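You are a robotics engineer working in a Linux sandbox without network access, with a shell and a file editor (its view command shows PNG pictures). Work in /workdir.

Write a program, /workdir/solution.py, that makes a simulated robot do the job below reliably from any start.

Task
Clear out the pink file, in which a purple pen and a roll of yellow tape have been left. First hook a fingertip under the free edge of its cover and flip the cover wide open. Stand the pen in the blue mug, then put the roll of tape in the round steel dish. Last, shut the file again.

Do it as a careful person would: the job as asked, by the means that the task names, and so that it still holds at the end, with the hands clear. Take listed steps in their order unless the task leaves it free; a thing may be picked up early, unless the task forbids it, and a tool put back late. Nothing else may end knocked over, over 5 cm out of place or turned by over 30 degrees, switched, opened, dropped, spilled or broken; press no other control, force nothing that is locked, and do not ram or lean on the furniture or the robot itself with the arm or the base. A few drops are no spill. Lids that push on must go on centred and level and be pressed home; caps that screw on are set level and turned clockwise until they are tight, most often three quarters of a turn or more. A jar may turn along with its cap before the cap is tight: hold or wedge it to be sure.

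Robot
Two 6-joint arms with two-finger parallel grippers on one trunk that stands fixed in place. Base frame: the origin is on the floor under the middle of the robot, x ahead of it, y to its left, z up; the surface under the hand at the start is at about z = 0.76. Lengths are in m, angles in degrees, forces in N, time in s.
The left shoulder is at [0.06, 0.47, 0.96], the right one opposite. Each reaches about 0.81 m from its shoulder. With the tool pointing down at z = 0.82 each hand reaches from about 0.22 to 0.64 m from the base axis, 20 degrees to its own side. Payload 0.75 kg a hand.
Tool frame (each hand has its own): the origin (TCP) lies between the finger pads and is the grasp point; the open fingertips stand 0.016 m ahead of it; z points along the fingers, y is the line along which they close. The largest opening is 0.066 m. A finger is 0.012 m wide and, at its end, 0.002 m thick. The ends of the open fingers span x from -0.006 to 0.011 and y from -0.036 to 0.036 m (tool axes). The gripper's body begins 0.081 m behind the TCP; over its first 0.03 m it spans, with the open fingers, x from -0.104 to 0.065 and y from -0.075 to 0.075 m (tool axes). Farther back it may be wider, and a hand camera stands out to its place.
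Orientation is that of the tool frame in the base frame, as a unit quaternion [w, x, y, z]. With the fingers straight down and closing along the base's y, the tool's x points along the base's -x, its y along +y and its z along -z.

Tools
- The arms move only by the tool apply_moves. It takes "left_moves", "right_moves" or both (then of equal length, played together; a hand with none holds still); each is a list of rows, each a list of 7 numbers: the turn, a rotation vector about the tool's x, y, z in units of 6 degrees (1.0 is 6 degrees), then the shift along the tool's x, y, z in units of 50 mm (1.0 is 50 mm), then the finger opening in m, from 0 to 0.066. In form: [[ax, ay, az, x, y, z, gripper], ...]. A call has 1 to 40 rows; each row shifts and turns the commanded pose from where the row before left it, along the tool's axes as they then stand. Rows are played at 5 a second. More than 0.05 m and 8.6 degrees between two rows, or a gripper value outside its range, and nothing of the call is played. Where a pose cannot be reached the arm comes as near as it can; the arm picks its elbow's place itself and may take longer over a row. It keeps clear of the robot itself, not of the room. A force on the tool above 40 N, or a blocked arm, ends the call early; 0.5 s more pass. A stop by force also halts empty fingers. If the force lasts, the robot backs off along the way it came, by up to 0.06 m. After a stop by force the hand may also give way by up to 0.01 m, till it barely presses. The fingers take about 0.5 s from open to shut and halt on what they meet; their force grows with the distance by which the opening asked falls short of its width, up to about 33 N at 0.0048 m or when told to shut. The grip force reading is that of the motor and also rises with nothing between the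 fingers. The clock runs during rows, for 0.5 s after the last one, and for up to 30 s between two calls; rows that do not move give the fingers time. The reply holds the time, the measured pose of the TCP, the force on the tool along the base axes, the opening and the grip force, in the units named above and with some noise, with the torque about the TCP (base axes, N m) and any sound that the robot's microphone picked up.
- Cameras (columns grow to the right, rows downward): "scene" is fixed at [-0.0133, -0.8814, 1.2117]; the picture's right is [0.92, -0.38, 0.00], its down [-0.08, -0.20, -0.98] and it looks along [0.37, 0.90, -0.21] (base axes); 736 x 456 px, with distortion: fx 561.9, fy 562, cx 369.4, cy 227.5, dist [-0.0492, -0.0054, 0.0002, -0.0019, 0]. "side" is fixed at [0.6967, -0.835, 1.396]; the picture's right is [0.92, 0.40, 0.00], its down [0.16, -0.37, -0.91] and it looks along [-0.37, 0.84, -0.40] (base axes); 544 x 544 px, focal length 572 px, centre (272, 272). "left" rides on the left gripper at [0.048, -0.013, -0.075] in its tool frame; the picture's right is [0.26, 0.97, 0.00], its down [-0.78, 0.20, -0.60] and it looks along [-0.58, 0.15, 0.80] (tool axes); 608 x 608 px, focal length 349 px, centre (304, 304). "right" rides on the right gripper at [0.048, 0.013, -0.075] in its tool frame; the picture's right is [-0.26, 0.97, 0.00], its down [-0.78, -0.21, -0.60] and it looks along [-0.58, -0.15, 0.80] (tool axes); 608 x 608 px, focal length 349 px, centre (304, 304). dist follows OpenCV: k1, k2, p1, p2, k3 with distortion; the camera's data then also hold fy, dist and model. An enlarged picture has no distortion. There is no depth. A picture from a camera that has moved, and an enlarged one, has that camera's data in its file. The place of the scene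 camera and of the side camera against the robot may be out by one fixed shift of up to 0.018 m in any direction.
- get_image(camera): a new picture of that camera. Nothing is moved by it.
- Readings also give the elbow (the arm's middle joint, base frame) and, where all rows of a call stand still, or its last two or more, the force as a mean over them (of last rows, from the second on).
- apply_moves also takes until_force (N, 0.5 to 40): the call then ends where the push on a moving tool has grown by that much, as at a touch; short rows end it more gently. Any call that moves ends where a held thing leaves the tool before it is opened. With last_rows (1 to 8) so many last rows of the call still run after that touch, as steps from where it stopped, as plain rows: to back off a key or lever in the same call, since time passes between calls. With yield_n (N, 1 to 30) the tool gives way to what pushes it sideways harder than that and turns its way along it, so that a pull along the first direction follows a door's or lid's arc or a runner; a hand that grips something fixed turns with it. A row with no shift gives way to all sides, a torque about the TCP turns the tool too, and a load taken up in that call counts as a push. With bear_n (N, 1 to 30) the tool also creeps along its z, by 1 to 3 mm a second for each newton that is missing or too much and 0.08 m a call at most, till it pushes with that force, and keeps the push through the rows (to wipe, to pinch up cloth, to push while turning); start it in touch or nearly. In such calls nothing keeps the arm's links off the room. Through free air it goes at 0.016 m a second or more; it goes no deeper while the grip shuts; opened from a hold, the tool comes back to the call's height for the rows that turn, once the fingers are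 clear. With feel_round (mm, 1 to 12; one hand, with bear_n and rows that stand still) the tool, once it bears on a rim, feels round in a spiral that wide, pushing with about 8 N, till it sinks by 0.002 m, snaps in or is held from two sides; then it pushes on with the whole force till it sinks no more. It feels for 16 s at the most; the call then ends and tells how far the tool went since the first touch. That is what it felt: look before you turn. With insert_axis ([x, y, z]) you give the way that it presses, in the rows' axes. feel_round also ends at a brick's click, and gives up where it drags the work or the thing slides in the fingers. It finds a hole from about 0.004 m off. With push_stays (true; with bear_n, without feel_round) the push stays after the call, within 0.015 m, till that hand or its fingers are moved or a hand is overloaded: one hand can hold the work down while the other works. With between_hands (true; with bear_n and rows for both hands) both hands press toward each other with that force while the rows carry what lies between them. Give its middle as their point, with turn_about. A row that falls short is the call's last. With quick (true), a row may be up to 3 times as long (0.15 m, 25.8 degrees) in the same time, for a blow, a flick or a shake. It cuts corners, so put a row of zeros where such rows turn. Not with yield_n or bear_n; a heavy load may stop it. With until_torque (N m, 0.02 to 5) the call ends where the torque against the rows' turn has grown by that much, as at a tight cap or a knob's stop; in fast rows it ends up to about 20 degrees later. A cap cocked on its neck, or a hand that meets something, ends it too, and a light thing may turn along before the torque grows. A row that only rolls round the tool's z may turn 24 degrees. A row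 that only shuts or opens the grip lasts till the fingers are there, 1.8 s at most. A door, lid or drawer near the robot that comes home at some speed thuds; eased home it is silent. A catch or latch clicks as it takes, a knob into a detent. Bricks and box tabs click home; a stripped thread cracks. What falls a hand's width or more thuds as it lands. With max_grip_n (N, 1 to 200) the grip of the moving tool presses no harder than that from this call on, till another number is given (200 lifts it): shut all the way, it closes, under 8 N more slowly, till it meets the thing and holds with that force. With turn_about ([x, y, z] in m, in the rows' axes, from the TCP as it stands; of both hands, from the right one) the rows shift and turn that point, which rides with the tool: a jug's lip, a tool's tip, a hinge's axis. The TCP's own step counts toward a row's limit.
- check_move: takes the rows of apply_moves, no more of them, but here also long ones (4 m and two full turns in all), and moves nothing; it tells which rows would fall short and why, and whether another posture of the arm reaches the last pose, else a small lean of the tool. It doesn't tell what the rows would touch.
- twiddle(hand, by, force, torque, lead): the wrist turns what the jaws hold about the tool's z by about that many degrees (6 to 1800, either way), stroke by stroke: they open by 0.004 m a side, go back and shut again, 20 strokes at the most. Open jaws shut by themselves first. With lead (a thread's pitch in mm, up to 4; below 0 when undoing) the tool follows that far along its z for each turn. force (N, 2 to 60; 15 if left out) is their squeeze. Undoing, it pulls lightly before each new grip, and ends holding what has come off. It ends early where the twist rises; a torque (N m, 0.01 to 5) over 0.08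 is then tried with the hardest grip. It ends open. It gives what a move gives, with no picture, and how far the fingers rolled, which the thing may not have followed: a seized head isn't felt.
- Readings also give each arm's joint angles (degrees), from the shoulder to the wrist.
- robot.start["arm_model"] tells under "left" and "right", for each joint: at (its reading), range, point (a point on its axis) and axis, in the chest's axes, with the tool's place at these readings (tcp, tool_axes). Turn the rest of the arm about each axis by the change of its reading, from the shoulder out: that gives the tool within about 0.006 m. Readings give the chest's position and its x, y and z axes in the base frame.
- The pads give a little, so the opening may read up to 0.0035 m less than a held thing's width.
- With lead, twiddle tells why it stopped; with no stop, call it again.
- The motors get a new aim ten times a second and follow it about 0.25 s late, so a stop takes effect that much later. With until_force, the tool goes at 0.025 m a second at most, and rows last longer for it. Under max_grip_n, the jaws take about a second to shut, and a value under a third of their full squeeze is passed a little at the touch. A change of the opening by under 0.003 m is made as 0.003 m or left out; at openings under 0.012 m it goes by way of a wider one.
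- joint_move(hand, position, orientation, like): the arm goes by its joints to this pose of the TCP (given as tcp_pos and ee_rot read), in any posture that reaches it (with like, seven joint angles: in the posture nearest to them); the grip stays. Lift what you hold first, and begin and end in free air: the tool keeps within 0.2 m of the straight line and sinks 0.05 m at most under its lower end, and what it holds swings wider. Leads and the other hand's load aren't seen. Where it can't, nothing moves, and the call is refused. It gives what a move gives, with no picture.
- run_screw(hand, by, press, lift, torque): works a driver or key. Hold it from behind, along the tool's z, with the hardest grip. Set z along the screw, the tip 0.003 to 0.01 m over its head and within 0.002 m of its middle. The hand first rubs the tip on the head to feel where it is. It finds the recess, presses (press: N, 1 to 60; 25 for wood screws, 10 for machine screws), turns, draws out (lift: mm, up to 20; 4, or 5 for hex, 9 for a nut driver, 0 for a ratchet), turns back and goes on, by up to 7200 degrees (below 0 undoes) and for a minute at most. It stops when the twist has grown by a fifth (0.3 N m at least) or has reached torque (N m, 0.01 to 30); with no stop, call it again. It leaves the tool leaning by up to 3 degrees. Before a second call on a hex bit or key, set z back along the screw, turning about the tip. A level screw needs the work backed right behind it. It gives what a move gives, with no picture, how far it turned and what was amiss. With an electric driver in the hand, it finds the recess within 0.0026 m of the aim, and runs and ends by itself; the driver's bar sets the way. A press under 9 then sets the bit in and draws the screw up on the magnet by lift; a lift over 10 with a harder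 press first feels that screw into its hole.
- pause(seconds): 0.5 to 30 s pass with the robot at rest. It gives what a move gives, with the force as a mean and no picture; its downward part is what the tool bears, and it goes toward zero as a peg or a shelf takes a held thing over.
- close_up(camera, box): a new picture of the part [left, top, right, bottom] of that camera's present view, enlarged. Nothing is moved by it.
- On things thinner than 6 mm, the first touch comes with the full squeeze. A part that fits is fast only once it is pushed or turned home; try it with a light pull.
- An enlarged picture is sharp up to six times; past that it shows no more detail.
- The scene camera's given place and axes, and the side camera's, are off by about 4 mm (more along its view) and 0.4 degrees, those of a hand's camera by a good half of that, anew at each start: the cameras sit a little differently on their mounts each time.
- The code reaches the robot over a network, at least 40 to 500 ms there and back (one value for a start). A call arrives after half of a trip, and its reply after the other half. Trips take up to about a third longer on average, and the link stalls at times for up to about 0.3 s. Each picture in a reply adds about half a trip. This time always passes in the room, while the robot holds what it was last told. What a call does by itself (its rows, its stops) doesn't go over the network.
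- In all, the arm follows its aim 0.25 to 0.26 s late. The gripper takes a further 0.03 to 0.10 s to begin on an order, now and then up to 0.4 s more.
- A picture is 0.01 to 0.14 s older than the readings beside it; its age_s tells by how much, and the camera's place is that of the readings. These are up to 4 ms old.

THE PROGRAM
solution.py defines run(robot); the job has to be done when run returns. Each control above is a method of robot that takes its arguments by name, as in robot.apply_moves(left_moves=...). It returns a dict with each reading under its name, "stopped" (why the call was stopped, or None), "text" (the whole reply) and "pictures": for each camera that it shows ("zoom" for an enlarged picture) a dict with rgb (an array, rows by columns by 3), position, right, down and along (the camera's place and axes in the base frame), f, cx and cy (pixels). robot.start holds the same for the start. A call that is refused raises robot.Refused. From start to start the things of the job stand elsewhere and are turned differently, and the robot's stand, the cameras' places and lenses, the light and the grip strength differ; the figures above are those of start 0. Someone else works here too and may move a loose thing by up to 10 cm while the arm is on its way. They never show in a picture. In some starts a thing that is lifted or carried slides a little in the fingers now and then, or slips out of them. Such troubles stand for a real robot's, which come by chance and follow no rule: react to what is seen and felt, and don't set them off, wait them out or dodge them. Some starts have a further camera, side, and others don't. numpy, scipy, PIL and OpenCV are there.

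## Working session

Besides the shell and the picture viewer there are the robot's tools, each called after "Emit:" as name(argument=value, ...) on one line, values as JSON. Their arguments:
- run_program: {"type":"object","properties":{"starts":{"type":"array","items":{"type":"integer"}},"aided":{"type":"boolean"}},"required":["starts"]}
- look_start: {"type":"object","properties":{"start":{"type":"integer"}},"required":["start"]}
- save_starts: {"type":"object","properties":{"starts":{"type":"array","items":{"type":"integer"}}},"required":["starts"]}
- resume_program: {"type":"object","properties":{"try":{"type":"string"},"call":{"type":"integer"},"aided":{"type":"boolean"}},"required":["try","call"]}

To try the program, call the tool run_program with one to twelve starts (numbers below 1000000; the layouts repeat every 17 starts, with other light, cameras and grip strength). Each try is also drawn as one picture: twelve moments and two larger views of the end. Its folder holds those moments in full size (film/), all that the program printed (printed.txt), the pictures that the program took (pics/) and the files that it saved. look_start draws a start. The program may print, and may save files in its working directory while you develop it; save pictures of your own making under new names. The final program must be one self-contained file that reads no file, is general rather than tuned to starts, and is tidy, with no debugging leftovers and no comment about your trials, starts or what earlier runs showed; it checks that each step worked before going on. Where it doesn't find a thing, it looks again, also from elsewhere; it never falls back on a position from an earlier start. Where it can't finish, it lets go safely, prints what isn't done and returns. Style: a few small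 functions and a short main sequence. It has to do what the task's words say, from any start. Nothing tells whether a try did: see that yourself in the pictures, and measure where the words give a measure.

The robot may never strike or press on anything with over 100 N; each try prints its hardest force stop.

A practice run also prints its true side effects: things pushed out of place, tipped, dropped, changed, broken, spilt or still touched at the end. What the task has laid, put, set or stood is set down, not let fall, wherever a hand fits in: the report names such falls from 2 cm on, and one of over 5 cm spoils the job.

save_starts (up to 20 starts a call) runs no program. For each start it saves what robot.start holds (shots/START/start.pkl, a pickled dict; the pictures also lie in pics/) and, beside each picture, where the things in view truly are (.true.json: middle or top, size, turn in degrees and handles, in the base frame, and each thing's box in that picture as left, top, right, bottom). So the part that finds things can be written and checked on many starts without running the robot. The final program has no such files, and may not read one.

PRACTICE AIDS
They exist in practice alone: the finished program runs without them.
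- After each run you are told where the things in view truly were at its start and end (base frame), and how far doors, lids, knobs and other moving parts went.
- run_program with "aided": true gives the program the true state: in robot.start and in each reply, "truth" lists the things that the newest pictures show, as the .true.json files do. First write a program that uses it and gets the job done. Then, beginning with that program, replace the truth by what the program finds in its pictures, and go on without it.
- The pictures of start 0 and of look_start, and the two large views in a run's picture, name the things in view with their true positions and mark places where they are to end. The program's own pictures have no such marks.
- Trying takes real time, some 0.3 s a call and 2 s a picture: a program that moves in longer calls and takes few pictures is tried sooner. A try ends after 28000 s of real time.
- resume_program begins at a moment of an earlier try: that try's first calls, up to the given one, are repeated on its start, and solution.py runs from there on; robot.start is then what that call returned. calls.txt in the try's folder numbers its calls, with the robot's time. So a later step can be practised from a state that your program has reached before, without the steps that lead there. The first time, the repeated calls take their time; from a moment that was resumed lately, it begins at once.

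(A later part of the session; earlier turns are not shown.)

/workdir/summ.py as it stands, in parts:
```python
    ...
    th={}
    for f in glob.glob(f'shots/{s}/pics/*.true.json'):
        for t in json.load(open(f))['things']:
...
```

View /workdir/v/scene0.jpg

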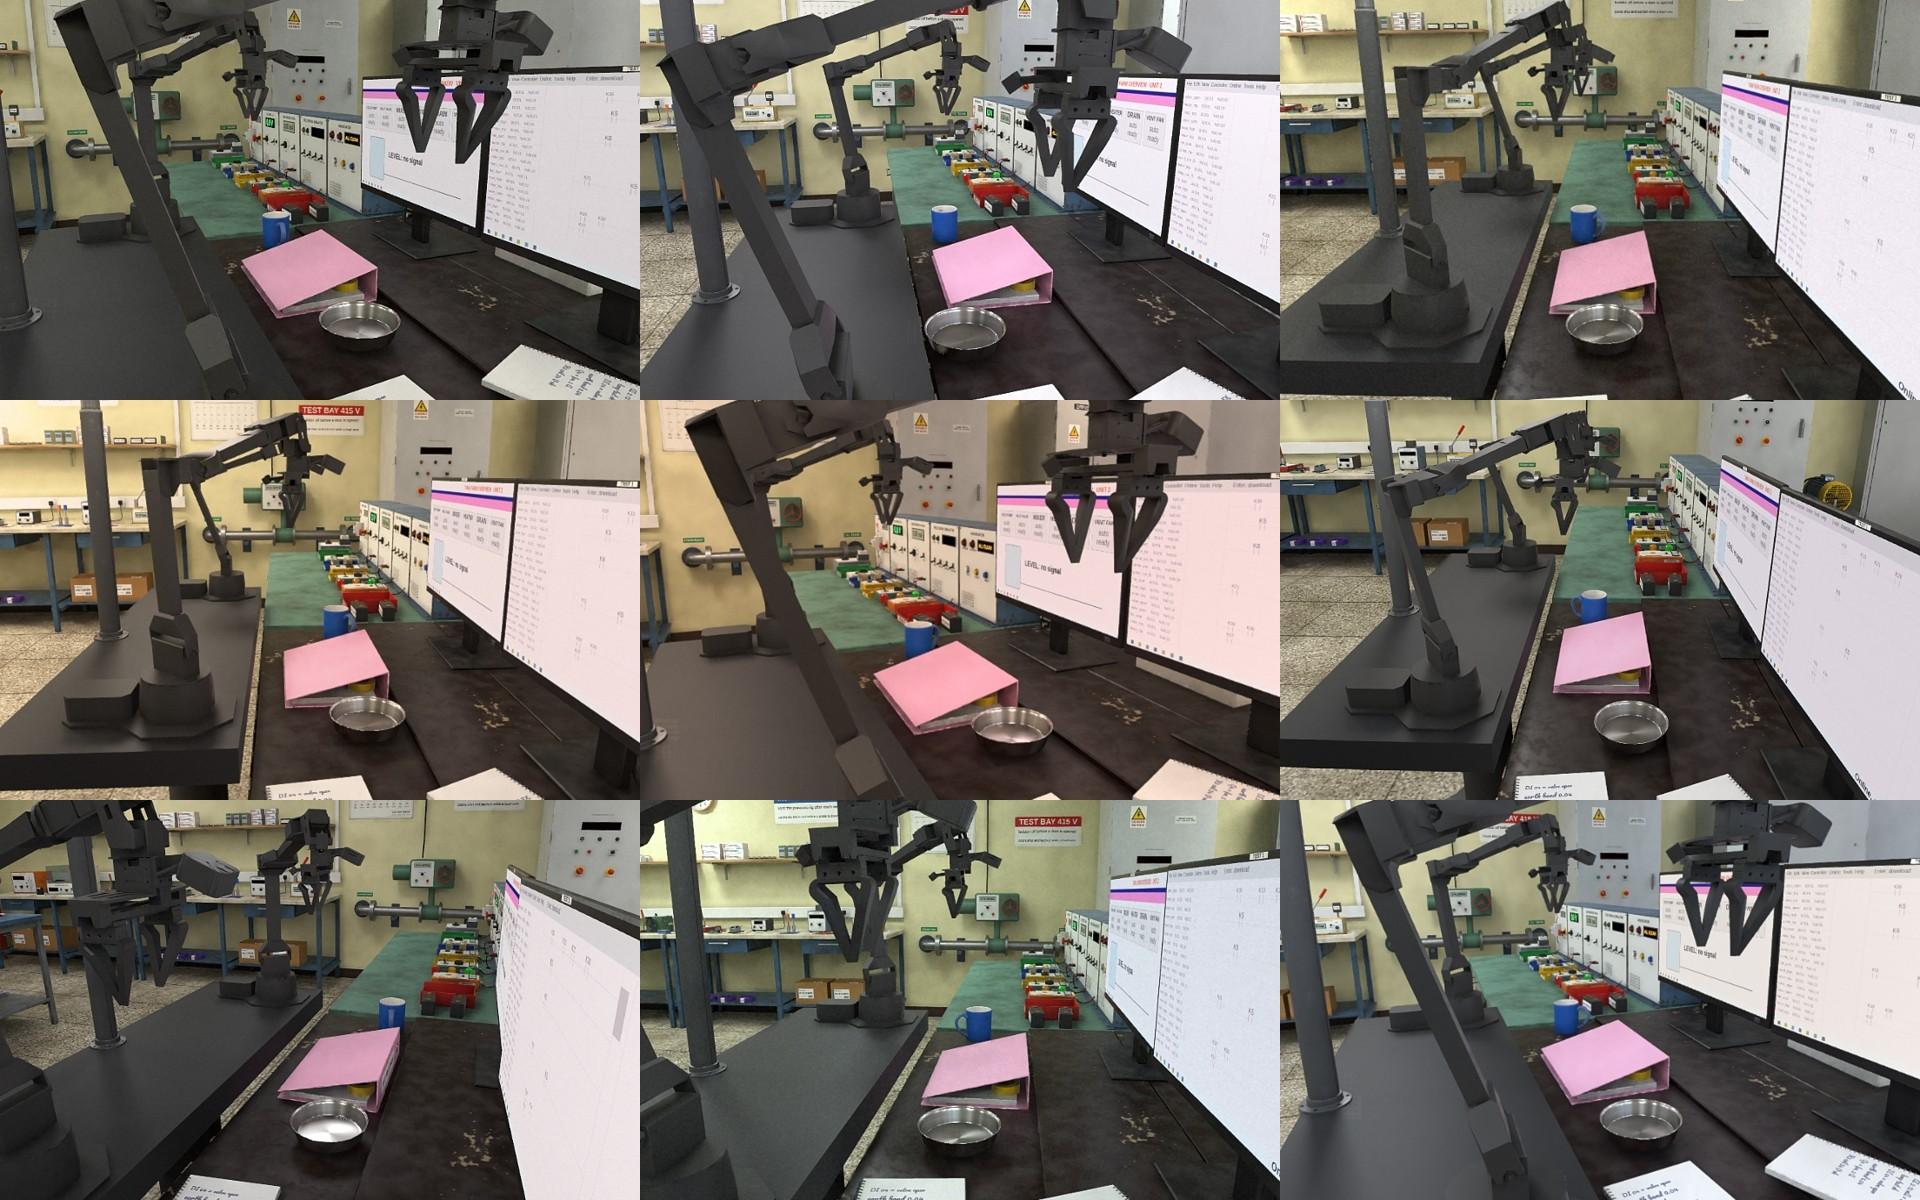

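View /workdir/v/scene1.jpg

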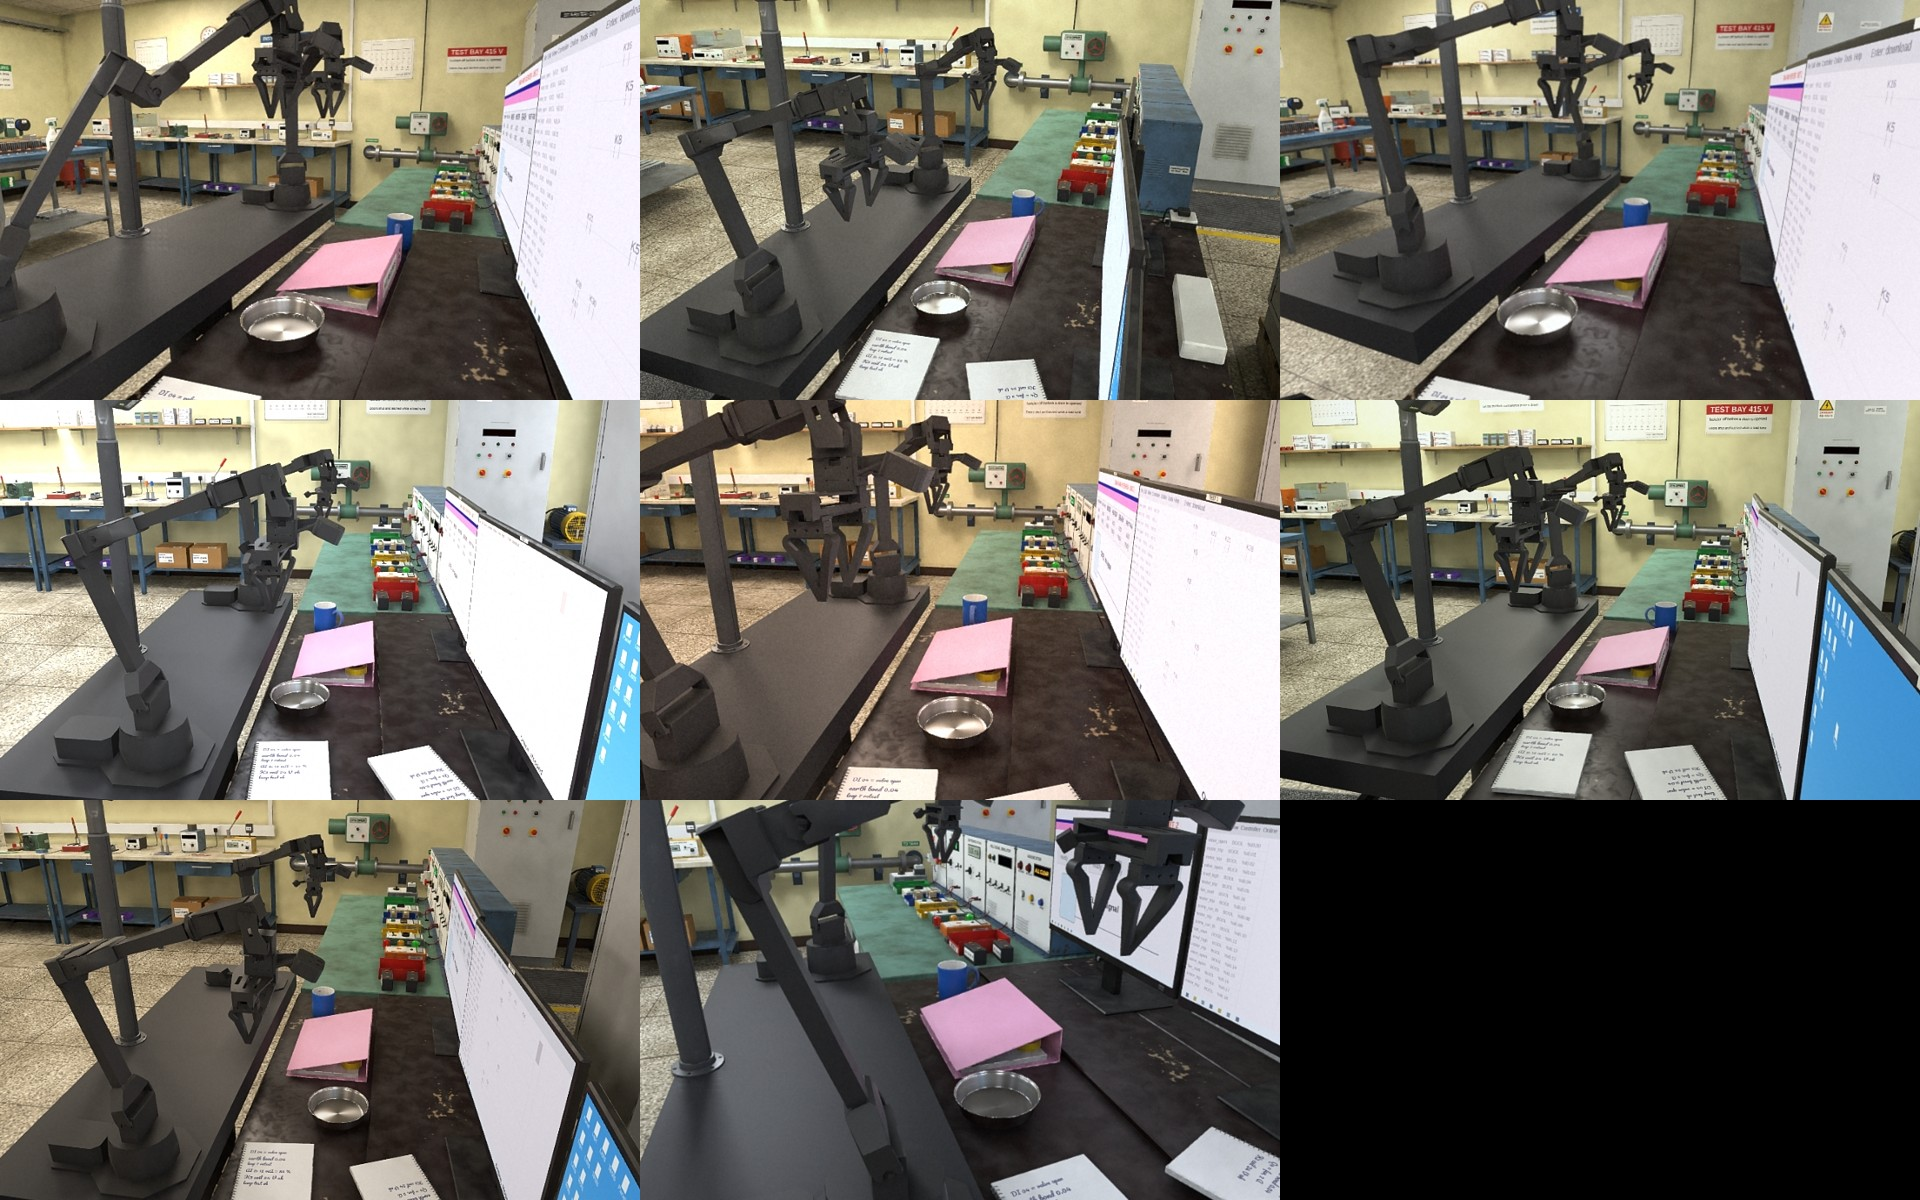

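View /workdir/v/left0.jpg

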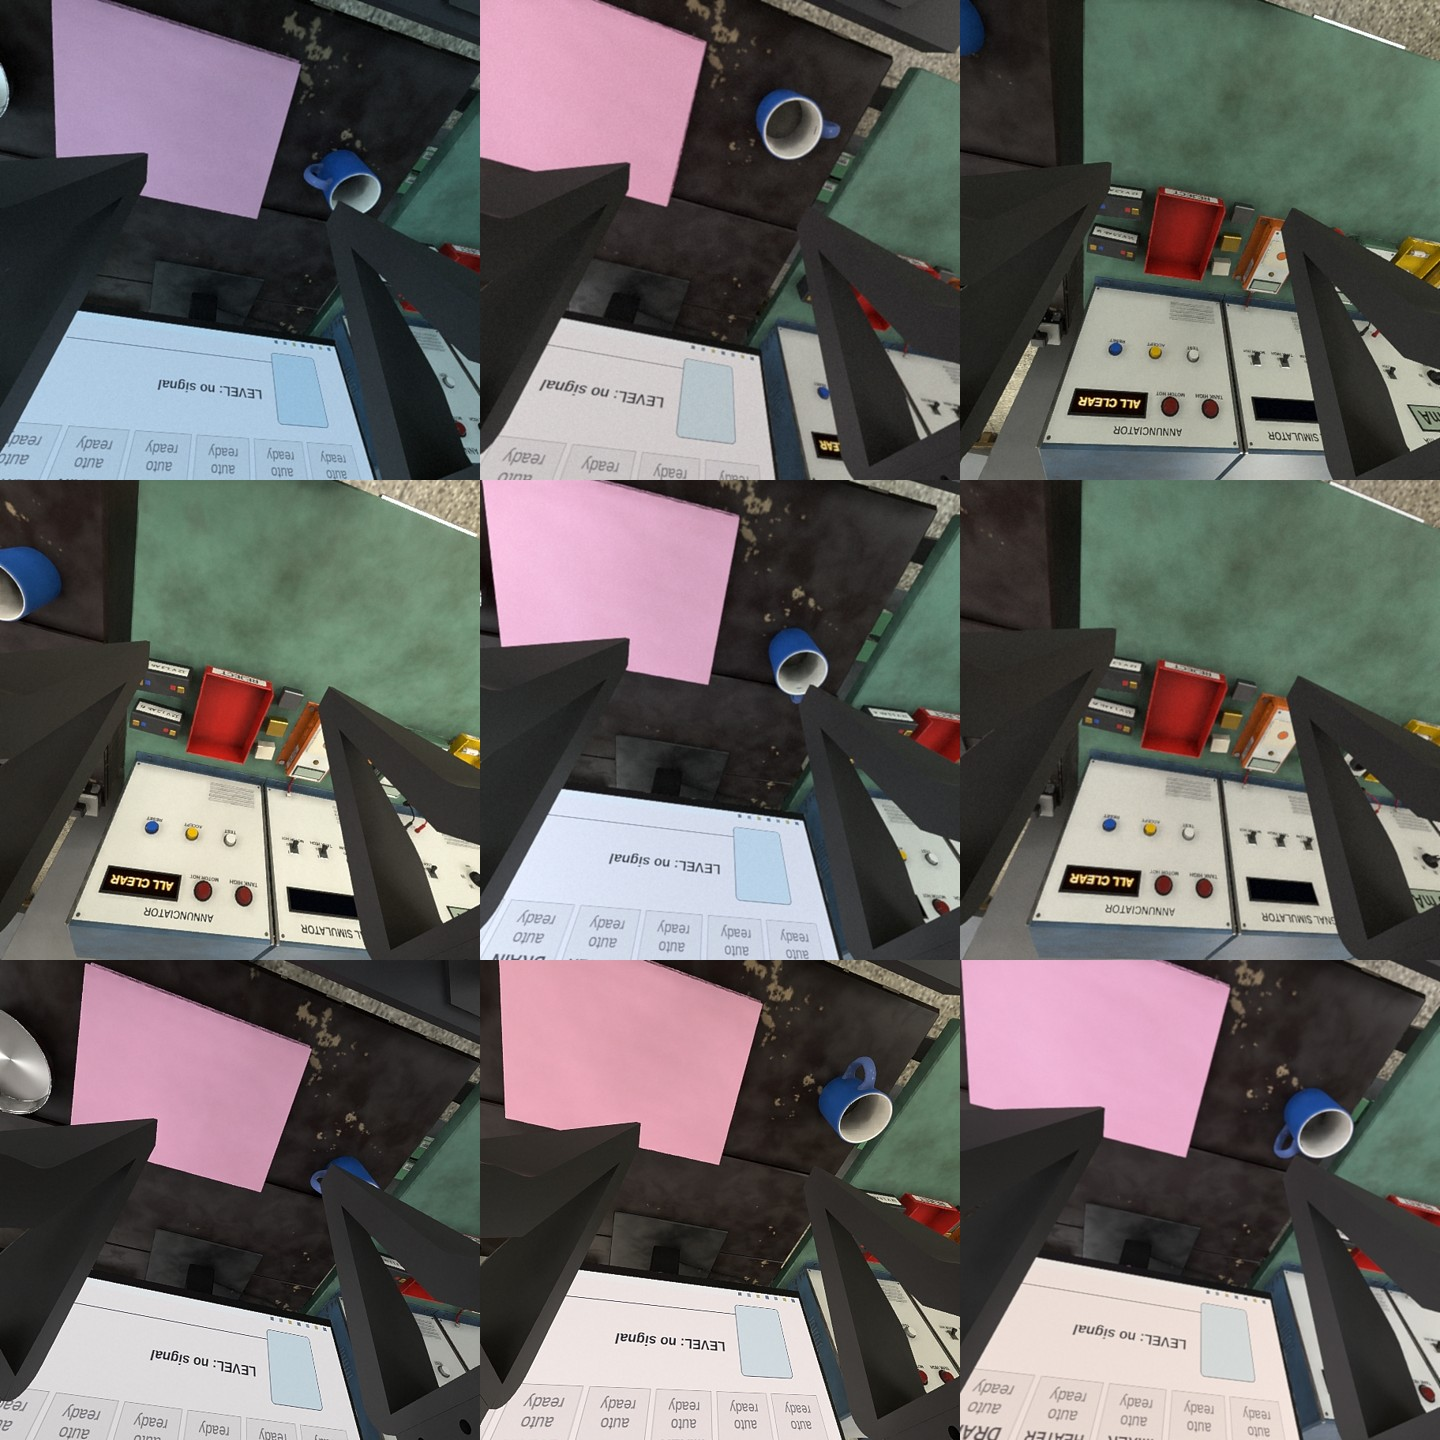

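```bash
cd /workdir; cat > lib0.py <<'E'
import numpy as np, cv2
from scipy.spatial.transform import Rotation as Rot
np.set_printoptions(precision=4,suppress=True,linewidth=160)
def quatR(q): return Rot.from_quat([q[1],q[2],q[3],q[0]]).as_matrix()
def pose(r,h): return np.array(r[h+'_tcp_pos']),quatR(r[h+'_ee_rot'])
def frame(z,y):
    z=np.array(z,float);z/=np.linalg.norm(z);y=np.array(y,float);y-=z*(y@z);y/=np.linalg.norm(y)
    return np.column_stack([np.cross(y,z),y,z])
def rows_to(p0,R0,p1,R1,g,step=0.04,ang=7):
    rv=Rot.from_matrix(R0.T@R1).as_rotvec()
    n=int(max(1,np.ceil(np.linalg.norm(p1-p0)/step),np.ceil(np.degrees(np.linalg.norm(rv))/ang)))
    rows=[];R=R0
    for i in range(n):
        d=R.T@(p1-p0)/n
        rows.append([*(np.degrees(rv/n)/6),*(d/0.05),g])
        R=R@Rot.from_rotvec(rv/n).as_matrix()
    return [[float(x) for x in r] for r in rows]
E
cat lib0.py > solution.py; cat >> solution.py <<'E'
def run(robot):
    r=robot.start
    print([a for a in dir(robot) if not a.startswith('_')])
    print(r.keys())
    z=robot.close_up(camera='side',box=[220,280,400,420]); print(z['text'], z['pictures'].keys())
    z=robot.close_up(camera='scene',box=[260,240,460,390])
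    h='left'
    p,R=pose(r,h)
    g=0.066
    def go(p1,R1,g):
        nonlocal p,R
        rows=rows_to(p,R,np.array(p1),R1,g)
        r=robot.apply_moves(**{h+'_moves':rows})
        p,R=np.array(p1),R1
        pm,Rm=pose(r,h)
        print('cmd',p,'meas',pm,'err',pm-p,np.degrees(Rot.from_matrix(Rm@R.T).as_rotvec()),r['stopped'],r['clock'],list(r['pictures']),r[h+'_force'],r[h+'_joint angles'])
        return r
    r=go([0.27,0.23,1.05],frame([0,0,-1],[0,1,0]),g)
    print(r['text']); print(r.keys())
    r=robot.apply_moves(left_moves=[[0,0,0,0,0,0,g]]); print(pose(r,h)[0])
    r=robot.apply_moves(left_moves=[[0,0,0,0,0,0,g]]); print(pose(r,h)[0])
    r=robot.apply_moves(left_moves=[[0,0,0,0,0,0,g]]); print(pose(r,h)[0])
    r=go([0.27,0.28,0.9],frame([0,0,-1],[0,1,0]),g)
    robot.get_image(camera='left')
    r=go([0.235,0.30,0.82],frame([0,0,-1],[0,1,0]),g)
    robot.get_image(camera='left')
    r=go([0.235,0.30,0.82],frame([0,0,-1],[0,1,0]),0.0)
    z=robot.close_up(camera='side',box=[190,200,390,400])
    robot.get_image(camera='left')
    print(robot.check_move(left_moves=[[0,0,0,-10,0,0,0]]))
    r=go([0.27,0.28,1.0],frame([0,0,-1],[0,1,0]),0.0)
E
```

```text
(no output)
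```

Emit:
run_program(starts=[0], aided=true)

```text
start 0: the program ran to its end; ended at 10 s after 15 calls; force stops 0; side effects: none; picture: runs/002_start0/film.png
truly, at the start (base frame, m): file cover middle [0.371, 0.15, 0.807], turned to -14.5 degrees (shut -15.0, open 170.0); mug blue top [0.394, 0.441, 0.767], turned -90.0 degrees; insulating tape middle [0.435, 0.055, 0.785], turned -90.0 degrees; parts dish top [0.372, -0.147, 0.774], turned -147.0 degrees; spiral notebook middle [0.31, -0.41, 0.765], turned 6.0 degrees; lever arch file middle [0.37, 0.15, 0.797], turned -180.0 degrees; mug middle [0.394, 0.423, 0.807], turned -90.0 degrees
truly, at the end (base frame, m): file cover middle [0.371, 0.15, 0.807], turned to -14.5 degrees (shut -15.0, open 170.0); mug blue top [0.394, 0.441, 0.767], turned -90.0 degrees; insulating tape middle [0.435, 0.055, 0.785], turned -90.0 degrees; parts dish top [0.372, -0.147, 0.774], turned -147.0 degrees; mug middle [0.394, 0.423, 0.807], turned -90.0 degrees; lever arch file middle [0.37, 0.15, 0.797], turned -180.0 degrees; spiral notebook middle [0.31, -0.41, 0.765], turned 6.0 degrees
truly, parts that move: file cover turns from -15 (shut) to 170 (open) degrees: -14.5 at the start, -14.5 to -14.5 on the way, -14.5 at the end
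torque', 'left_width', 'left_finger_force', 'left_joint angles', 'left_elbow', 'right_tcp_pos', 'right_ee_rot', 'right_force', 'right_ft_torque', 'right_width', 'right_finger_force', 'right_joint angles', 'right_elbow', "left joints allow a turn about the tool's z of", 'chest position', 'chest axes', 'truth', 'pictures'])
[0.2747 0.2271 1.0491]
[0.2747 0.2271 1.0491]
[0.2747 0.2271 1.0491]
cmd [0.27 0.28 0.9 ] meas [0.2724 0.2758 0.9082] err [ 0.0024 -0.0042  0.0082] [-0.4584 -0.4584 -0.1146] None 5.2 [] [1.2, -2.3, 6.5] [42.4, -5.7, 0.0, 127.2, 0.0, 57.9, 42.3]
cmd [0.235 0.3   0.82 ] meas [0.2367 0.2977 0.8259] err [ 0.0017 -0.0023  0.0059] [-0.5729 -0.4584  0.    ] None 6.5 [] [3.0, -1.9, 7.2] [44.2, -0.4, 0.0, 141.9, 0.1, 37.7, 44.1]
cmd [0.235 0.3   0.82 ] meas [0.236  0.2974 0.8243] err [ 0.001  -0.0026  0.0043] [-0.5729 -0.4584  0.    ] None 7.8 [] [3.5, -3.0, 4.6] [44.4, -0.2, 0.0, 142.1, 0.1, 37.4, 44.2]
{'stopped': None, 'text': 'left hand would fall short: row 1 (row 1: joint 2 at its end (1 is at the shoulder); short by 0.098 m and 0.0 degrees; no clear posture reaches the last pose from here)', 'left hand would fall short': 'row 1 (row 1: joint 2 at its end (1 is at the shoulder); short by 0.098 m and 0.0 degrees; no clear posture reaches the last pose from here)', 'truth': [{'name': 'file cover', 'centre': [0.371, 0.15, 0.807], 'handles': [[0.257, 0.15, 0.778]], 'moves': 'turns', 'axis': [0.0, 1.0, 0.0], 'pivot': [0.484, 0.15, 0.836], 'now': -14.5, 'shut_open': [-15.0, 170.0]}, {'name': 'mug blue', 'top': [0.394, 0.441, 0.767], 'size': [0.051, 0.051], 'yaw': -90.0}, {'name': 'insulating tape', 'centre': [0.435, 0.055, 0.785], 'size': [0.062, 0.062, 0.019], 'yaw': -90.0, 'tilt': 0, 'foot_top_z': [0.776, 0.795]}, {'name': 'parts dish', 'top': [0.372, -0.147,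 0.774], 'size': [0.094, 0.094], 'yaw': -147.0}, {'name': 'lever arch file', 'centre': [0.37, 0.15, 0.797], 'size': [0.23, 0.32, 0.075], 'yaw': -180.0, 'tilt': 0, 'foot_top_z': [0.76, 0.835]}, {'name': 'mug', 'centre': [0.394, 0.423, 0.807], 'size': [0.116, 0.078, 0.095], 'yaw': -90.0, 'tilt': 0, 'foot_top_z': [0.76, 0.855], 'handles': [[0.394, 0.369, 0.815]]}, {'name': 'spiral notebook', 'centre': [0.31, -0.41, 0.765], 'size': [0.16, 0.215, 0.011], 'yaw': 6.0, 'tilt': 0, 'foot_top_z': [0.76, 0.771]}], 'pictures': {}}
cmd [0.27 0.28 1.  ] meas [0.2678 0.2821 0.9916] err [-0.0022  0.0021 -0.0084] [0.9167 0.9167 0.1146] None 9.7 [] [-1.6, -1.2, -8.5] [42.2, -12.3, 0.0, 116.7, 0.0, 76.9, 42.2]
```

```bash
cd /workdir; ls -R runs/002_start0 | head -70; cut -c1-700 runs/002_start0/printed.txt | head -50; cat runs/002_start0/calls.txt | cut -c1-200
```

```text
runs/002_start0:
calls.txt
film
film.png
pics
printed.txt
solution.py

runs/002_start0/film:
00_0s.png
01_0s.png
02_0s.png
03_5s.png
04_5s.png
05_5s.png
06_5s.png
07_5s.png
08_5s.png
09_10s.png
10_10s.png
11_10s.png

runs/002_start0/pics:
000_left.json
000_left.png
000_right.json
000_right.png
000_scene.json
000_scene.png
000_side.json
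000_side.png
001_zoom.json
001_zoom.png
002_zoom.json
002_zoom.png
009_left.json
009_left.png
011_left.json
011_left.png
013_zoom.json
013_zoom.png
014_left.json
014_left.png
['Refused', 'start']
dict_keys(['stopped', 'text', 'clock', 'left_tcp_pos', 'left_ee_rot', 'left_force', 'left_ft_torque', 'left_width', 'left_finger_force', 'left_joint angles', 'left_elbow', 'right_tcp_pos', 'right_ee_rot', 'right_force', 'right_ft_torque', 'right_width', 'right_finger_force', 'right_joint angles', 'right_elbow', 'chest position', 'chest axes', 'truth', 'pictures', 'arm_model'])
3.02 times; it has an f, cx and cy of its own dict_keys(['zoom'])
cmd [0.27 0.23 1.05] meas [0.2747 0.2269 1.05  ] err [ 0.0047 -0.0031  0.    ] [ 0.9167  0.6875 -0.1146] None 1.4 [] [9.9, -12.8, 6.5] [48.6, -5.8, 0.0, 98.7, -0.1, 88.3, 48.5]
clock: 1.4
left_tcp_pos: [0.2747, 0.2269, 1.05]
left_ee_rot: [-0.006, 0.001, 1.0, 0.008]
left_force: [9.9, -12.8, 6.5]
left_ft_torque: [0.28, 0.21, 0.05]
left_width: 0.066
left_finger_force: 0.0
left_joint angles: [48.6, -5.8, 0.0, 98.7, -0.1, 88.3, 48.5]
left_elbow: [0.0791, 0.448, 1.2649]
right_tcp_pos: [0.3004, -0.4702, 1.1576]
right_ee_rot: [-0.004, 0.001, 1.0, 0.0]
right_force: [1.0, 0.7, 1.4]
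right_ft_torque: [-0.1, -0.01, -0.07]
right_width: 0.066
right_finger_force: 0.0
right_joint angles: [-0.1, -19.3, 0.0, 90.9, 0.1, 108.8, 0.0]
right_elbow: [0.0171, -0.4701, 1.2629]
left joints allow a turn about the tool's z of: [220.0, -120.0]
chest position: [0.0001, -0.0001, 0.9599]
chest axes: [[1.0, 0.0, 0.0], [0.0, 1.0, 0.0], [0.0, 0.0, 1.0]]
dict_keys(['stopped', 'text', 'clock', 'left_tcp_pos', 'left_ee_rot', 'left_force', 'left_ft_torque', 'left_width', 'left_finger_force', 'left_joint angles', 'left_elbow', 'right_tcp_pos', 'right_ee_rot', 'right_force', 'right_ft_torque', 'right_width', 'right_finger_force', 'right_joint angles', 'right_elbow', "left joints allow a turn about the tool's z of", 'chest position', 'chest axes', 'truth', 'pictures'])
[0.2747 0.2271 1.0491]
[0.2747 0.2271 1.0491]
[0.2747 0.2271 1.0491]
cmd [0.27 0.28 0.9 ] meas [0.2724 0.2758 0.9082] err [ 0.0024 -0.0042  0.0082] [-0.4584 -0.4584 -0.1146] None 5.2 [] [1.2, -2.3, 6.5] [42.4, -5.7, 0.0, 127.2, 0.0, 57.9, 42.3]
cmd [0.235 0.3   0.82 ] meas [0.2367 0.2977 0.8259] err [ 0.0017 -0.0023  0.0059] [-0.5729 -0.4584  0.    ] None 6.5 [] [3.0, -1.9, 7.2] [44.2, -0.4, 0.0, 141.9, 0.1, 37.7, 44.1]
cmd [0.235 0.3   0.82 ] meas [0.236  0.2974 0.8243] err [ 0.001  -0.0026  0.0043] [-0.5729 -0.4584  0.    ] None 7.8 [] [3.5, -3.0, 4.6] [44.4, -0.2, 0.0, 142.1, 0.1, 37.4, 44.2]
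{'stopped': None, 'text': 'left hand would fall short: row 1 (row 1: joint 2 at its end (1 is at the shoulder); short by 0.098 m and 0.0 degrees; no clear posture reaches the last pose from here)', 'left hand would fall short': 'row 1 (row 1: joint 2 at its end (1 is at the shoulder); short by 0.098 m and 0.0 degrees; no clear posture reaches the last pose from here)', 'truth': [{'name': 'file cover', 'centre': [0.371, 0.15, 0.807], 'handles': [[0.257, 0.15, 0.778]], 'moves': 'turns', 'axis': [0.0, 1.0, 0.0], 'pivot': [0.484, 0.15, 0.836], 'now': -14.5, 'shut_open': [-15.0, 170.0]}, {'name': 'mug blue', 'top': [0.394, 0.441, 0.767], 'size': [0.051, 0.051], 'yaw': -90.0}, {'name': 'insulating
cmd [0.27 0.28 1.  ] meas [0.2678 0.2821 0.9916] err [-0.0022  0.0021 -0.0084] [0.9167 0.9167 0.1146] None 9.7 [] [-1.6, -1.2, -8.5] [42.2, -12.3, 0.0, 116.7, 0.0, 76.9, 42.2]
1 0.1 s close_up
2 0.2 s close_up
3 1.4 s apply_moves
4 2.2 s apply_moves
5 3.0 s apply_moves
6 3.8 s apply_moves
7 5.2 s apply_moves
8 5.3 s get_image
9 6.5 s apply_moves
10 6.6 s get_image
11 7.8 s apply_moves
12 7.9 s close_up
13 8.0 s get_image
14 8.2 s check_move
15 9.7 s apply_moves
```

```bash
cd /workdir; cat > mont.py <<'E'
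import sys
from PIL import Image, ImageDraw
def mont(files,out,cols=3,W=600):
    ims=[Image.open(f).convert('RGB') for f in files]
    ims=[i.resize((W,int(i.height*W/i.width))) for i in ims]
    H=max(i.height for i in ims); rows=(len(ims)+cols-1)//cols
    m=Image.new('RGB',(W*min(cols,len(ims)),H*rows))
    d=ImageDraw.Draw(m)
    for k,i in enumerate(ims):
        m.paste(i,((k%cols)*W,(k//cols)*H)); d.text(((k%cols)*W+3,(k//cols)*H+3),files[k].replace('runs/','').replace('pics/',''),fill=(0,255,0))
    m.save(out,quality=90)
if __name__=='__main__':
    mont(sys.argv[3:],'v/m.jpg',int(sys.argv[1]),int(sys.argv[2]))
E
cd /workdir; P=runs/002_start0/pics; python3 mont.py 3 600 $P/001_zoom.png $P/002_zoom.png $P/013_zoom.png $P/009_left.png $P/011_left.png $P/014_left.png
```

```text
(no output)
```

View /workdir/v/m.jpg

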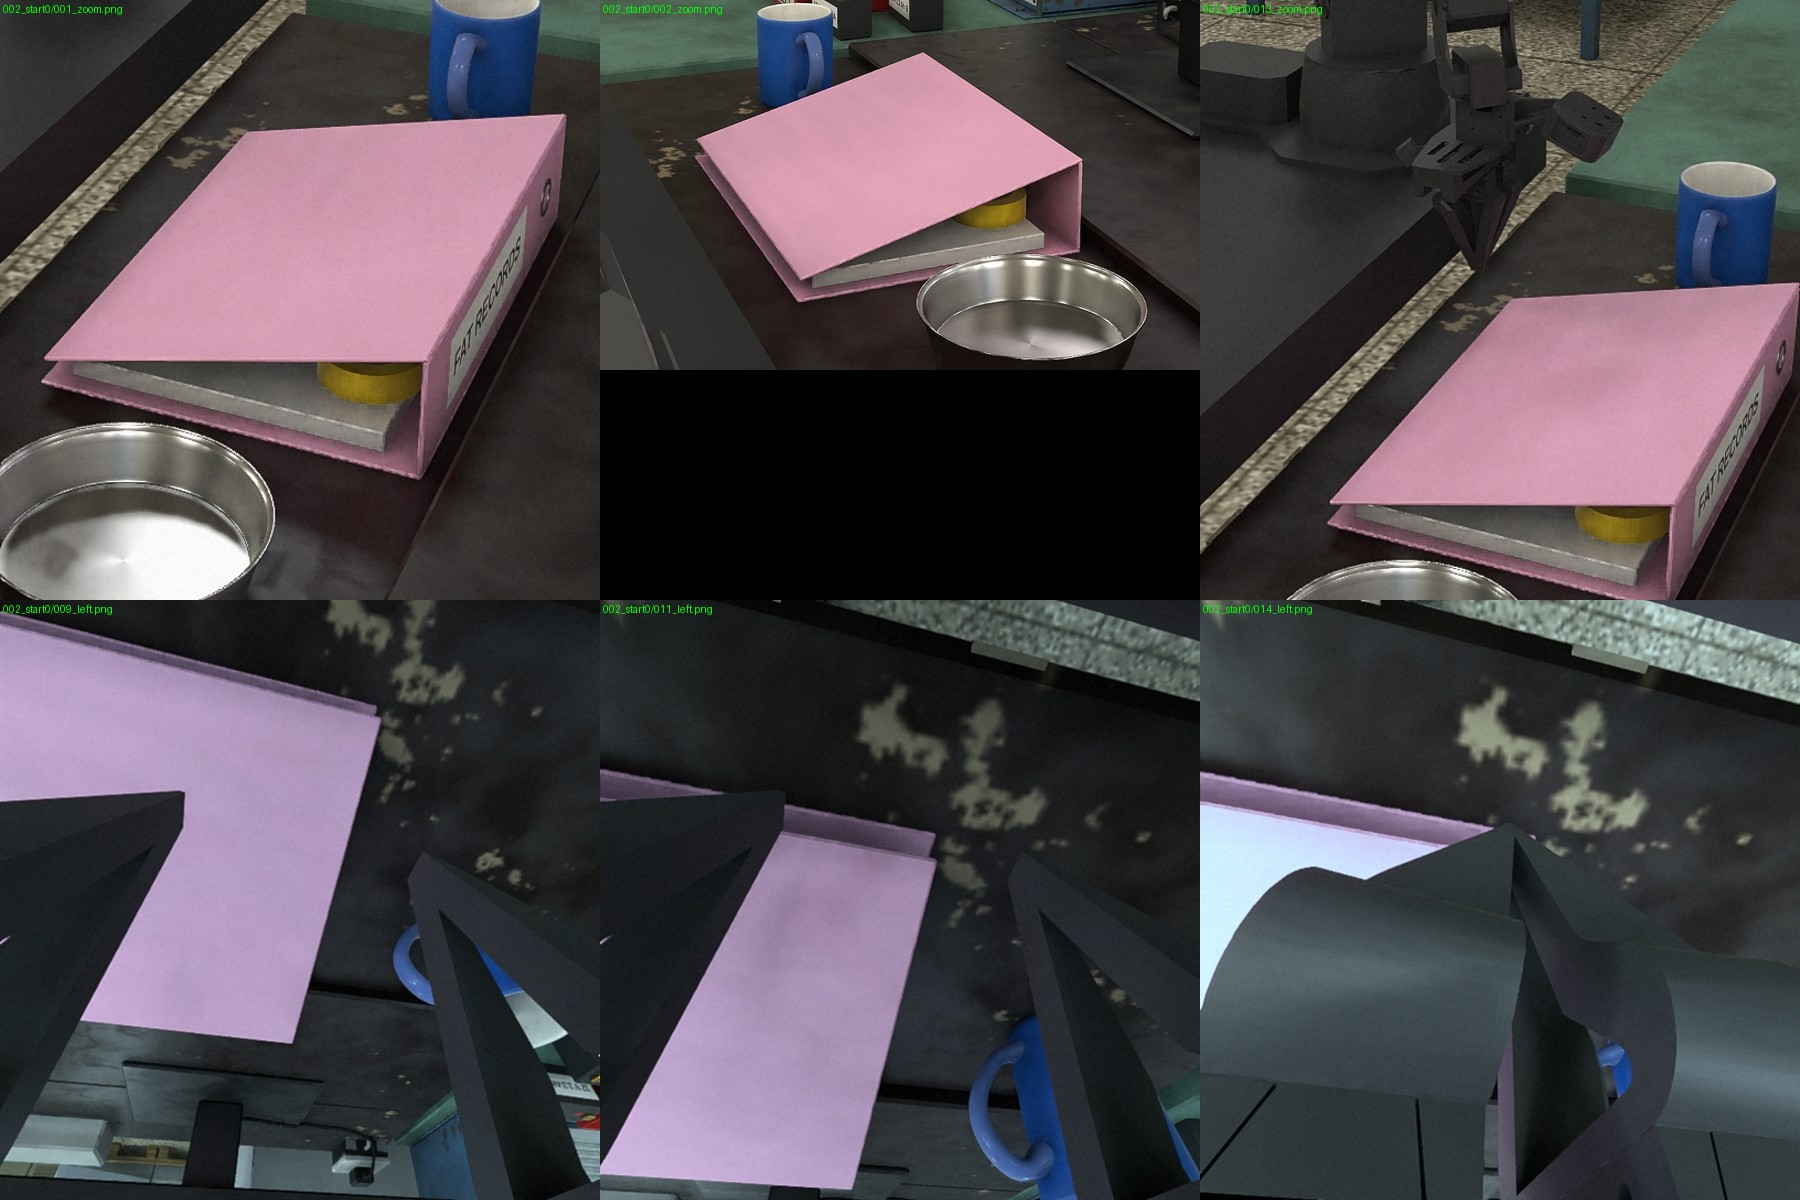

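```bash
cd /workdir; cat > tk.py <<'E'
import json,glob,pickle,numpy as np,cv2
from PIL import Image
from lib0 import *
def load(f):
    f=f.replace('.png','').replace('.json','')
    c=json.load(open(f+'.json'))
    for k in('position','right','down','along','dist'):
        if k in c:c[k]=np.array(c[k],float)
    c['rgb']=np.array(Image.open(f+'.png').convert('RGB'));return c
def camR(c): return np.column_stack([c['right'],c['down'],c['along']])
def K(c): return np.array([[c['f'],0,c['cx']],[0,c.get('fy',c['f']),c['cy']],[0,0,1.]])
def proj(c,P):
    Q=(np.atleast_2d(P)-c['position'])@camR(c)
    return cv2.projectPoints(Q,np.zeros(3),np.zeros(3),K(c),c.get('dist',np.zeros(5)))[0].reshape(-1,2)
def ray(c,uv):
    n=cv2.undistortPoints(np.array(uv,float).reshape(-1,1,2),K(c),c.get('dist',np.zeros(5))).reshape(-1,2)
    d=np.c_[n,np.ones(len(n))]@camR(c).T
    return d/np.linalg.norm(d,axis=1)[:,None]
def onz(c,uv,z):
    d=ray(c,uv);return c['position']+d*((z-c['position'][2])/d[:,2])[:,None]
def onax(c,uv,ax,z):
    d=ray(c,uv);return c['position']+d*((z-c['position'][ax])/d[:,ax])[:,None]
def tri(obs):
    A=np.zeros((3,3));b=np.zeros(3)
    for c,uv in obs:
        d=ray(c,uv)[0];M=np.eye(3)-np.outer(d,d);A+=M;b+=M@c['position']
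    return np.linalg.solve(A,b)
def truth(s):
    th={}
    for f in glob.glob(f'shots/{s}/pics/*.true.json'):
        for t in json.load(open(f))['things']: th[t['name']]=t
    return th
E
python3 -c "
from tk import *
P='runs/002_start0/pics/'
for n in ['001_zoom','002_zoom','009_left','011_left']: c=load(P+n); print(c['rgb'].shape,{k:v for k,v in c.items() if k!='rgb'})
cor=np.array([[0.257,0.31,0.779],[0.257,-0.01,0.779],[0.484,-0.01,0.837],[0.484,0.31,0.837],[0.255,0.31,0.7625],[0.255,-0.01,0.7625]])
for n in ['001_zoom','002_zoom','000_left','009_left','011_left']:
    c=load(P+n); print(n,proj(c,cor)*600/c['rgb'].shape[1])
"

```

```text
(544, 544, 3) {'position': array([ 0.6967, -0.835 ,  1.396 ]), 'right': array([0.9158, 0.4016, 0.    ]), 'down': array([ 0.1625, -0.3706, -0.9145]), 'along': array([-0.3672,  0.8375, -0.4047]), 'f': 1728.9, 'cx': 157.2, 'cy': 36.3, 'age_s': 0.066}
(454, 736, 3) {'position': array([-0.0133, -0.8814,  1.2117]), 'right': array([ 0.9246, -0.381 ,  0.    ]), 'down': array([-0.0818, -0.1986, -0.9767]), 'along': array([ 0.3721,  0.903 , -0.2148]), 'f': 1691.0, 'cx': 395.9, 'cy': -37.6, 'age_s': 0.076}
(608, 608, 3) {'position': array([0.2242, 0.2646, 0.981 ]), 'right': array([-0.2543,  0.9671, -0.0095]), 'down': array([0.7696, 0.2084, 0.6035]), 'along': array([ 0.5856,  0.1461, -0.7973]), 'f': 348.8, 'cx': 304.0, 'cy': 304.0, 'age_s': 0.049}
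(608, 608, 3) {'position': array([0.1885, 0.2866, 0.8989]), 'right': array([-0.2555,  0.9667, -0.012 ]), 'down': array([0.7692, 0.2108, 0.6032]), 'along': array([ 0.5857,  0.1449, -0.7975]), 'f': 348.8, 'cx': 304.0, 'cy': 304.0, 'age_s': 0.041}
001_zoom [[252.9293 135.3158]
 [ 49.9181 363.6762]
 [434.9645 367.4648]
 [573.4563 118.9896]
 [249.9658 155.2412]
 [ 47.595  386.889 ]]
002_zoom [[101.1944 147.3398]
 [207.3265 289.161 ]
 [490.1485 168.7525]
 [328.7877  60.4833]
 [ 99.6782 164.5884]
 [205.0624 311.0751]]
000_left [[368.3035 103.8086]
 [ 72.5846  12.249 ]
 [ 71.0061 236.2963]
 [315.7282 288.2989]
 [366.5736 100.0662]
 [ 80.5443  11.0516]]
009_left [[ 369.036   139.3961]
 [-368.0382  -77.9763]
 [-201.1688  384.6925]
 [ 273.8394  454.1236]
 [ 366.0275  129.1755]
 [-313.9063  -74.2137]]
011_left [[ 316.224   263.6304]
 [-823.5275   -4.8534]
 [-393.3238  544.426 ]
 [ 220.5333  597.0563]
 [ 316.552   240.3413]
 [-692.6247   -7.7269]]
```

```bash
cd /workdir; python3 mont.py 2 950 shots/3/pics/000_scene.png shots/10/pics/000_scene.png shots/3/pics/000_side.png shots/11/pics/000_side.png; cat shots/3/pics/000_side.json shots/11/pics/000_side.json
```

```text
{"position": [-0.3315, -0.5991, 1.4375], "right": [0.6272, -0.7789, 0.0], "down": [-0.3726, -0.3, -0.8781], "along": [0.684, 0.5507, -0.4784], "f": 584.8, "cx": 272.0, "cy": 272.0, "age_s": 0.031}{"position": [0.1499, -1.7076, 1.3376], "right": [0.9902, -0.1398, 0.0], "down": [-0.0312, -0.2213, -0.9747], "along": [0.1362, 0.9651, -0.2235], "f": 747.3, "cx": 272.0, "cy": 272.0, "age_s": 0.086}
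```

View /workdir/v/m.jpg

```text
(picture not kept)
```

```bash
cd /workdir; python3 -c "
from tk import *
a=load('shots/3/pics/000_scene'); b=load('shots/11/pics/000_side'); c=load('shots/3/pics/000_side'); d=load('shots/10/pics/000_scene')
sa=736/950; sb=544/950
print('plat corner',tri([(a,[355*sa,516*sa]),(b,[(1292-950)*sb,(1698-950)*sb])]), onz(d,[(1163-950)*sa,572*sa],0.833))
print('plat far corner',tri([(a,[386*sa,276*sa]),(b,[(1265-950)*sb,(1411-950)*sb]),(d,[(1441-950)*sa,261*sa])]))
print('mon1 top left',tri([(a,[640*sa,115*sa]),(b,[(1628-950)*sb,(1181-950)*sb]),(c,[472*sb,(1033-950)*sb])]))
print('mon1 bot left',tri([(a,[634*sa,280*sa]),(b,[(1620-950)*sb,(1412-950)*sb]),(c,[472*sb,(1298-950)*sb])]))
print('mon1 top right',tri([(a,[767*sa,114*sa]),(b,[(1779-950)*sb,(1203-950)*sb])]))
print('mon1 bot right',tri([(a,[746*sa,367*sa]),(b,[(1760-950)*sb,(1520-950)*sb])]))
print('desk edge',onz(a,[[375*sa,580*sa],[393*sa,335*sa]],0.76))
print('mon foot',onz(a,[[632*sa,350*sa],[670*sa,394*sa]],0.765))
z=load('runs/002_start0/pics/002_zoom'); s=736/600
z['cy']-=8/s*1.227*0+10; z['cx']-=6
print('stack',onz(z,[[(1044-600)*s,235*s],[(814-600)*s,277*s]],0.776),onz(z,[[(1044-600)*s,248*s],[(814-600)*s,288*s],[(798-600)*s,300*s],[(1081-600)*s,250*s]],0.7625))
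"

```

```text
plat corner [ 0.1833 -0.5663  0.8171] [[ 0.1908 -0.5927  0.833 ]]
plat far corner [0.1829 0.6407 0.8292]
mon1 top left [0.7403 0.2686 1.2547]
mon1 bot left [0.7432 0.2718 0.8927]
mon1 top right [ 0.7266 -0.3475  1.2573]
mon1 bot right [ 0.7556 -0.284   0.8795]
desk edge [[ 0.2035 -0.601   0.76  ]
 [ 0.2     0.339   0.76  ]]
mon foot [[ 0.7129  0.1665  0.765 ]
 [ 0.7081 -0.0935  0.765 ]]
stack [[ 0.4562  0.0018  0.776 ]
 [ 0.2686 -0.001   0.776 ]] [[ 0.4592  0.0071  0.7625]
 [ 0.2716  0.0089  0.7625]
 [ 0.2549 -0.0051  0.7625]
 [ 0.4841 -0.0071  0.7625]]
```

```bash
cd /workdir; cat lib0.py > solution.py; cat >> solution.py <<'E'
def run(robot):
    r=robot.start
    h='right'
    p,R=pose(r,h)
    def go(p1,R1,g):
        nonlocal p,R
        rows=rows_to(p,R,np.array(p1),R1,g)
        rows+=[[0,0,0,0,0,0,g]]*3
        r=robot.apply_moves(**{h+'_moves':rows})
        p,R=np.array(p1),R1
        print(r[h+'_tcp_pos'],r[h+'_ee_rot'],r[h+'_width'])
        return r
    cam=r['pictures']['scene']['position']
    P=np.array([0.40,-0.38,1.05]); v=P-cam; v[2]=0; v/=np.linalg.norm(v)
    for g in (0.066,0.0):
      for y in (v,[-v[1],v[0],0]):
        r=go(P,frame([0,0,-1],y),g)
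        robot.close_up(camera='scene',box=[370,0,690,280])
        robot.get_image(camera='right')
E
```

```text
(no output)
```

Emit:
run_program(starts=[0], aided=true)

```text
start 0: the program ran to its end; ended at 15 s after 12 calls; force stops 0; side effects: none; picture: runs/003_start0/film.png
truly, at the start (base frame, m): file cover middle [0.371, 0.15, 0.807], turned to -14.5 degrees (shut -15.0, open 170.0); mug blue top [0.394, 0.441, 0.767], turned -90.0 degrees; insulating tape middle [0.435, 0.055, 0.785], turned -90.0 degrees; parts dish top [0.372, -0.147, 0.774], turned -147.0 degrees; spiral notebook middle [0.31, -0.41, 0.765], turned 6.0 degrees; lever arch file middle [0.37, 0.15, 0.797], turned -180.0 degrees; mug middle [0.394, 0.423, 0.807], turned -90.0 degrees
truly, at the end (base frame, m): file cover middle [0.371, 0.15, 0.807], turned to -14.5 degrees (shut -15.0, open 170.0); mug blue top [0.394, 0.441, 0.767], turned -90.0 degrees; insulating tape middle [0.435, 0.055, 0.785], turned -90.0 degrees; parts dish top [0.372, -0.147, 0.774], turned -147.0 degrees; spiral notebook middle [0.31, -0.41, 0.765], turned 6.0 degrees; spiral notebook middle [0.575, -0.445, 0.781], turned -157.0 degrees; monitor middle [0.785, -0.367, 1.014], turned -87.0 degrees; steel parts dish middle [0.372, -0.147, 0.781], turned -147.0 degrees; lever arch file middle [0.37, 0.15, 0.797], turned -180.0 degrees; mug middle [0.394, 0.423, 0.807], turned -90.0 degrees
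truly, parts that move: file cover turns from -15 (shut) to 170 (open) degrees: -14.5 at the start, -14.5 to -14.5 on the way, -14.5 at the end
[0.3976, -0.3819, 1.0542] [0.004, 0.336, 0.942, 0.002] 0.066
[0.3984, -0.3807, 1.0514] [0.001, -0.425, 0.905, -0.001] 0.066
[0.3984, -0.3808, 1.0514] [0.001, 0.334, 0.943, -0.001] 0.0
[0.3986, -0.3809, 1.0511] [0.0, -0.423, 0.906, -0.001] 0.0
```

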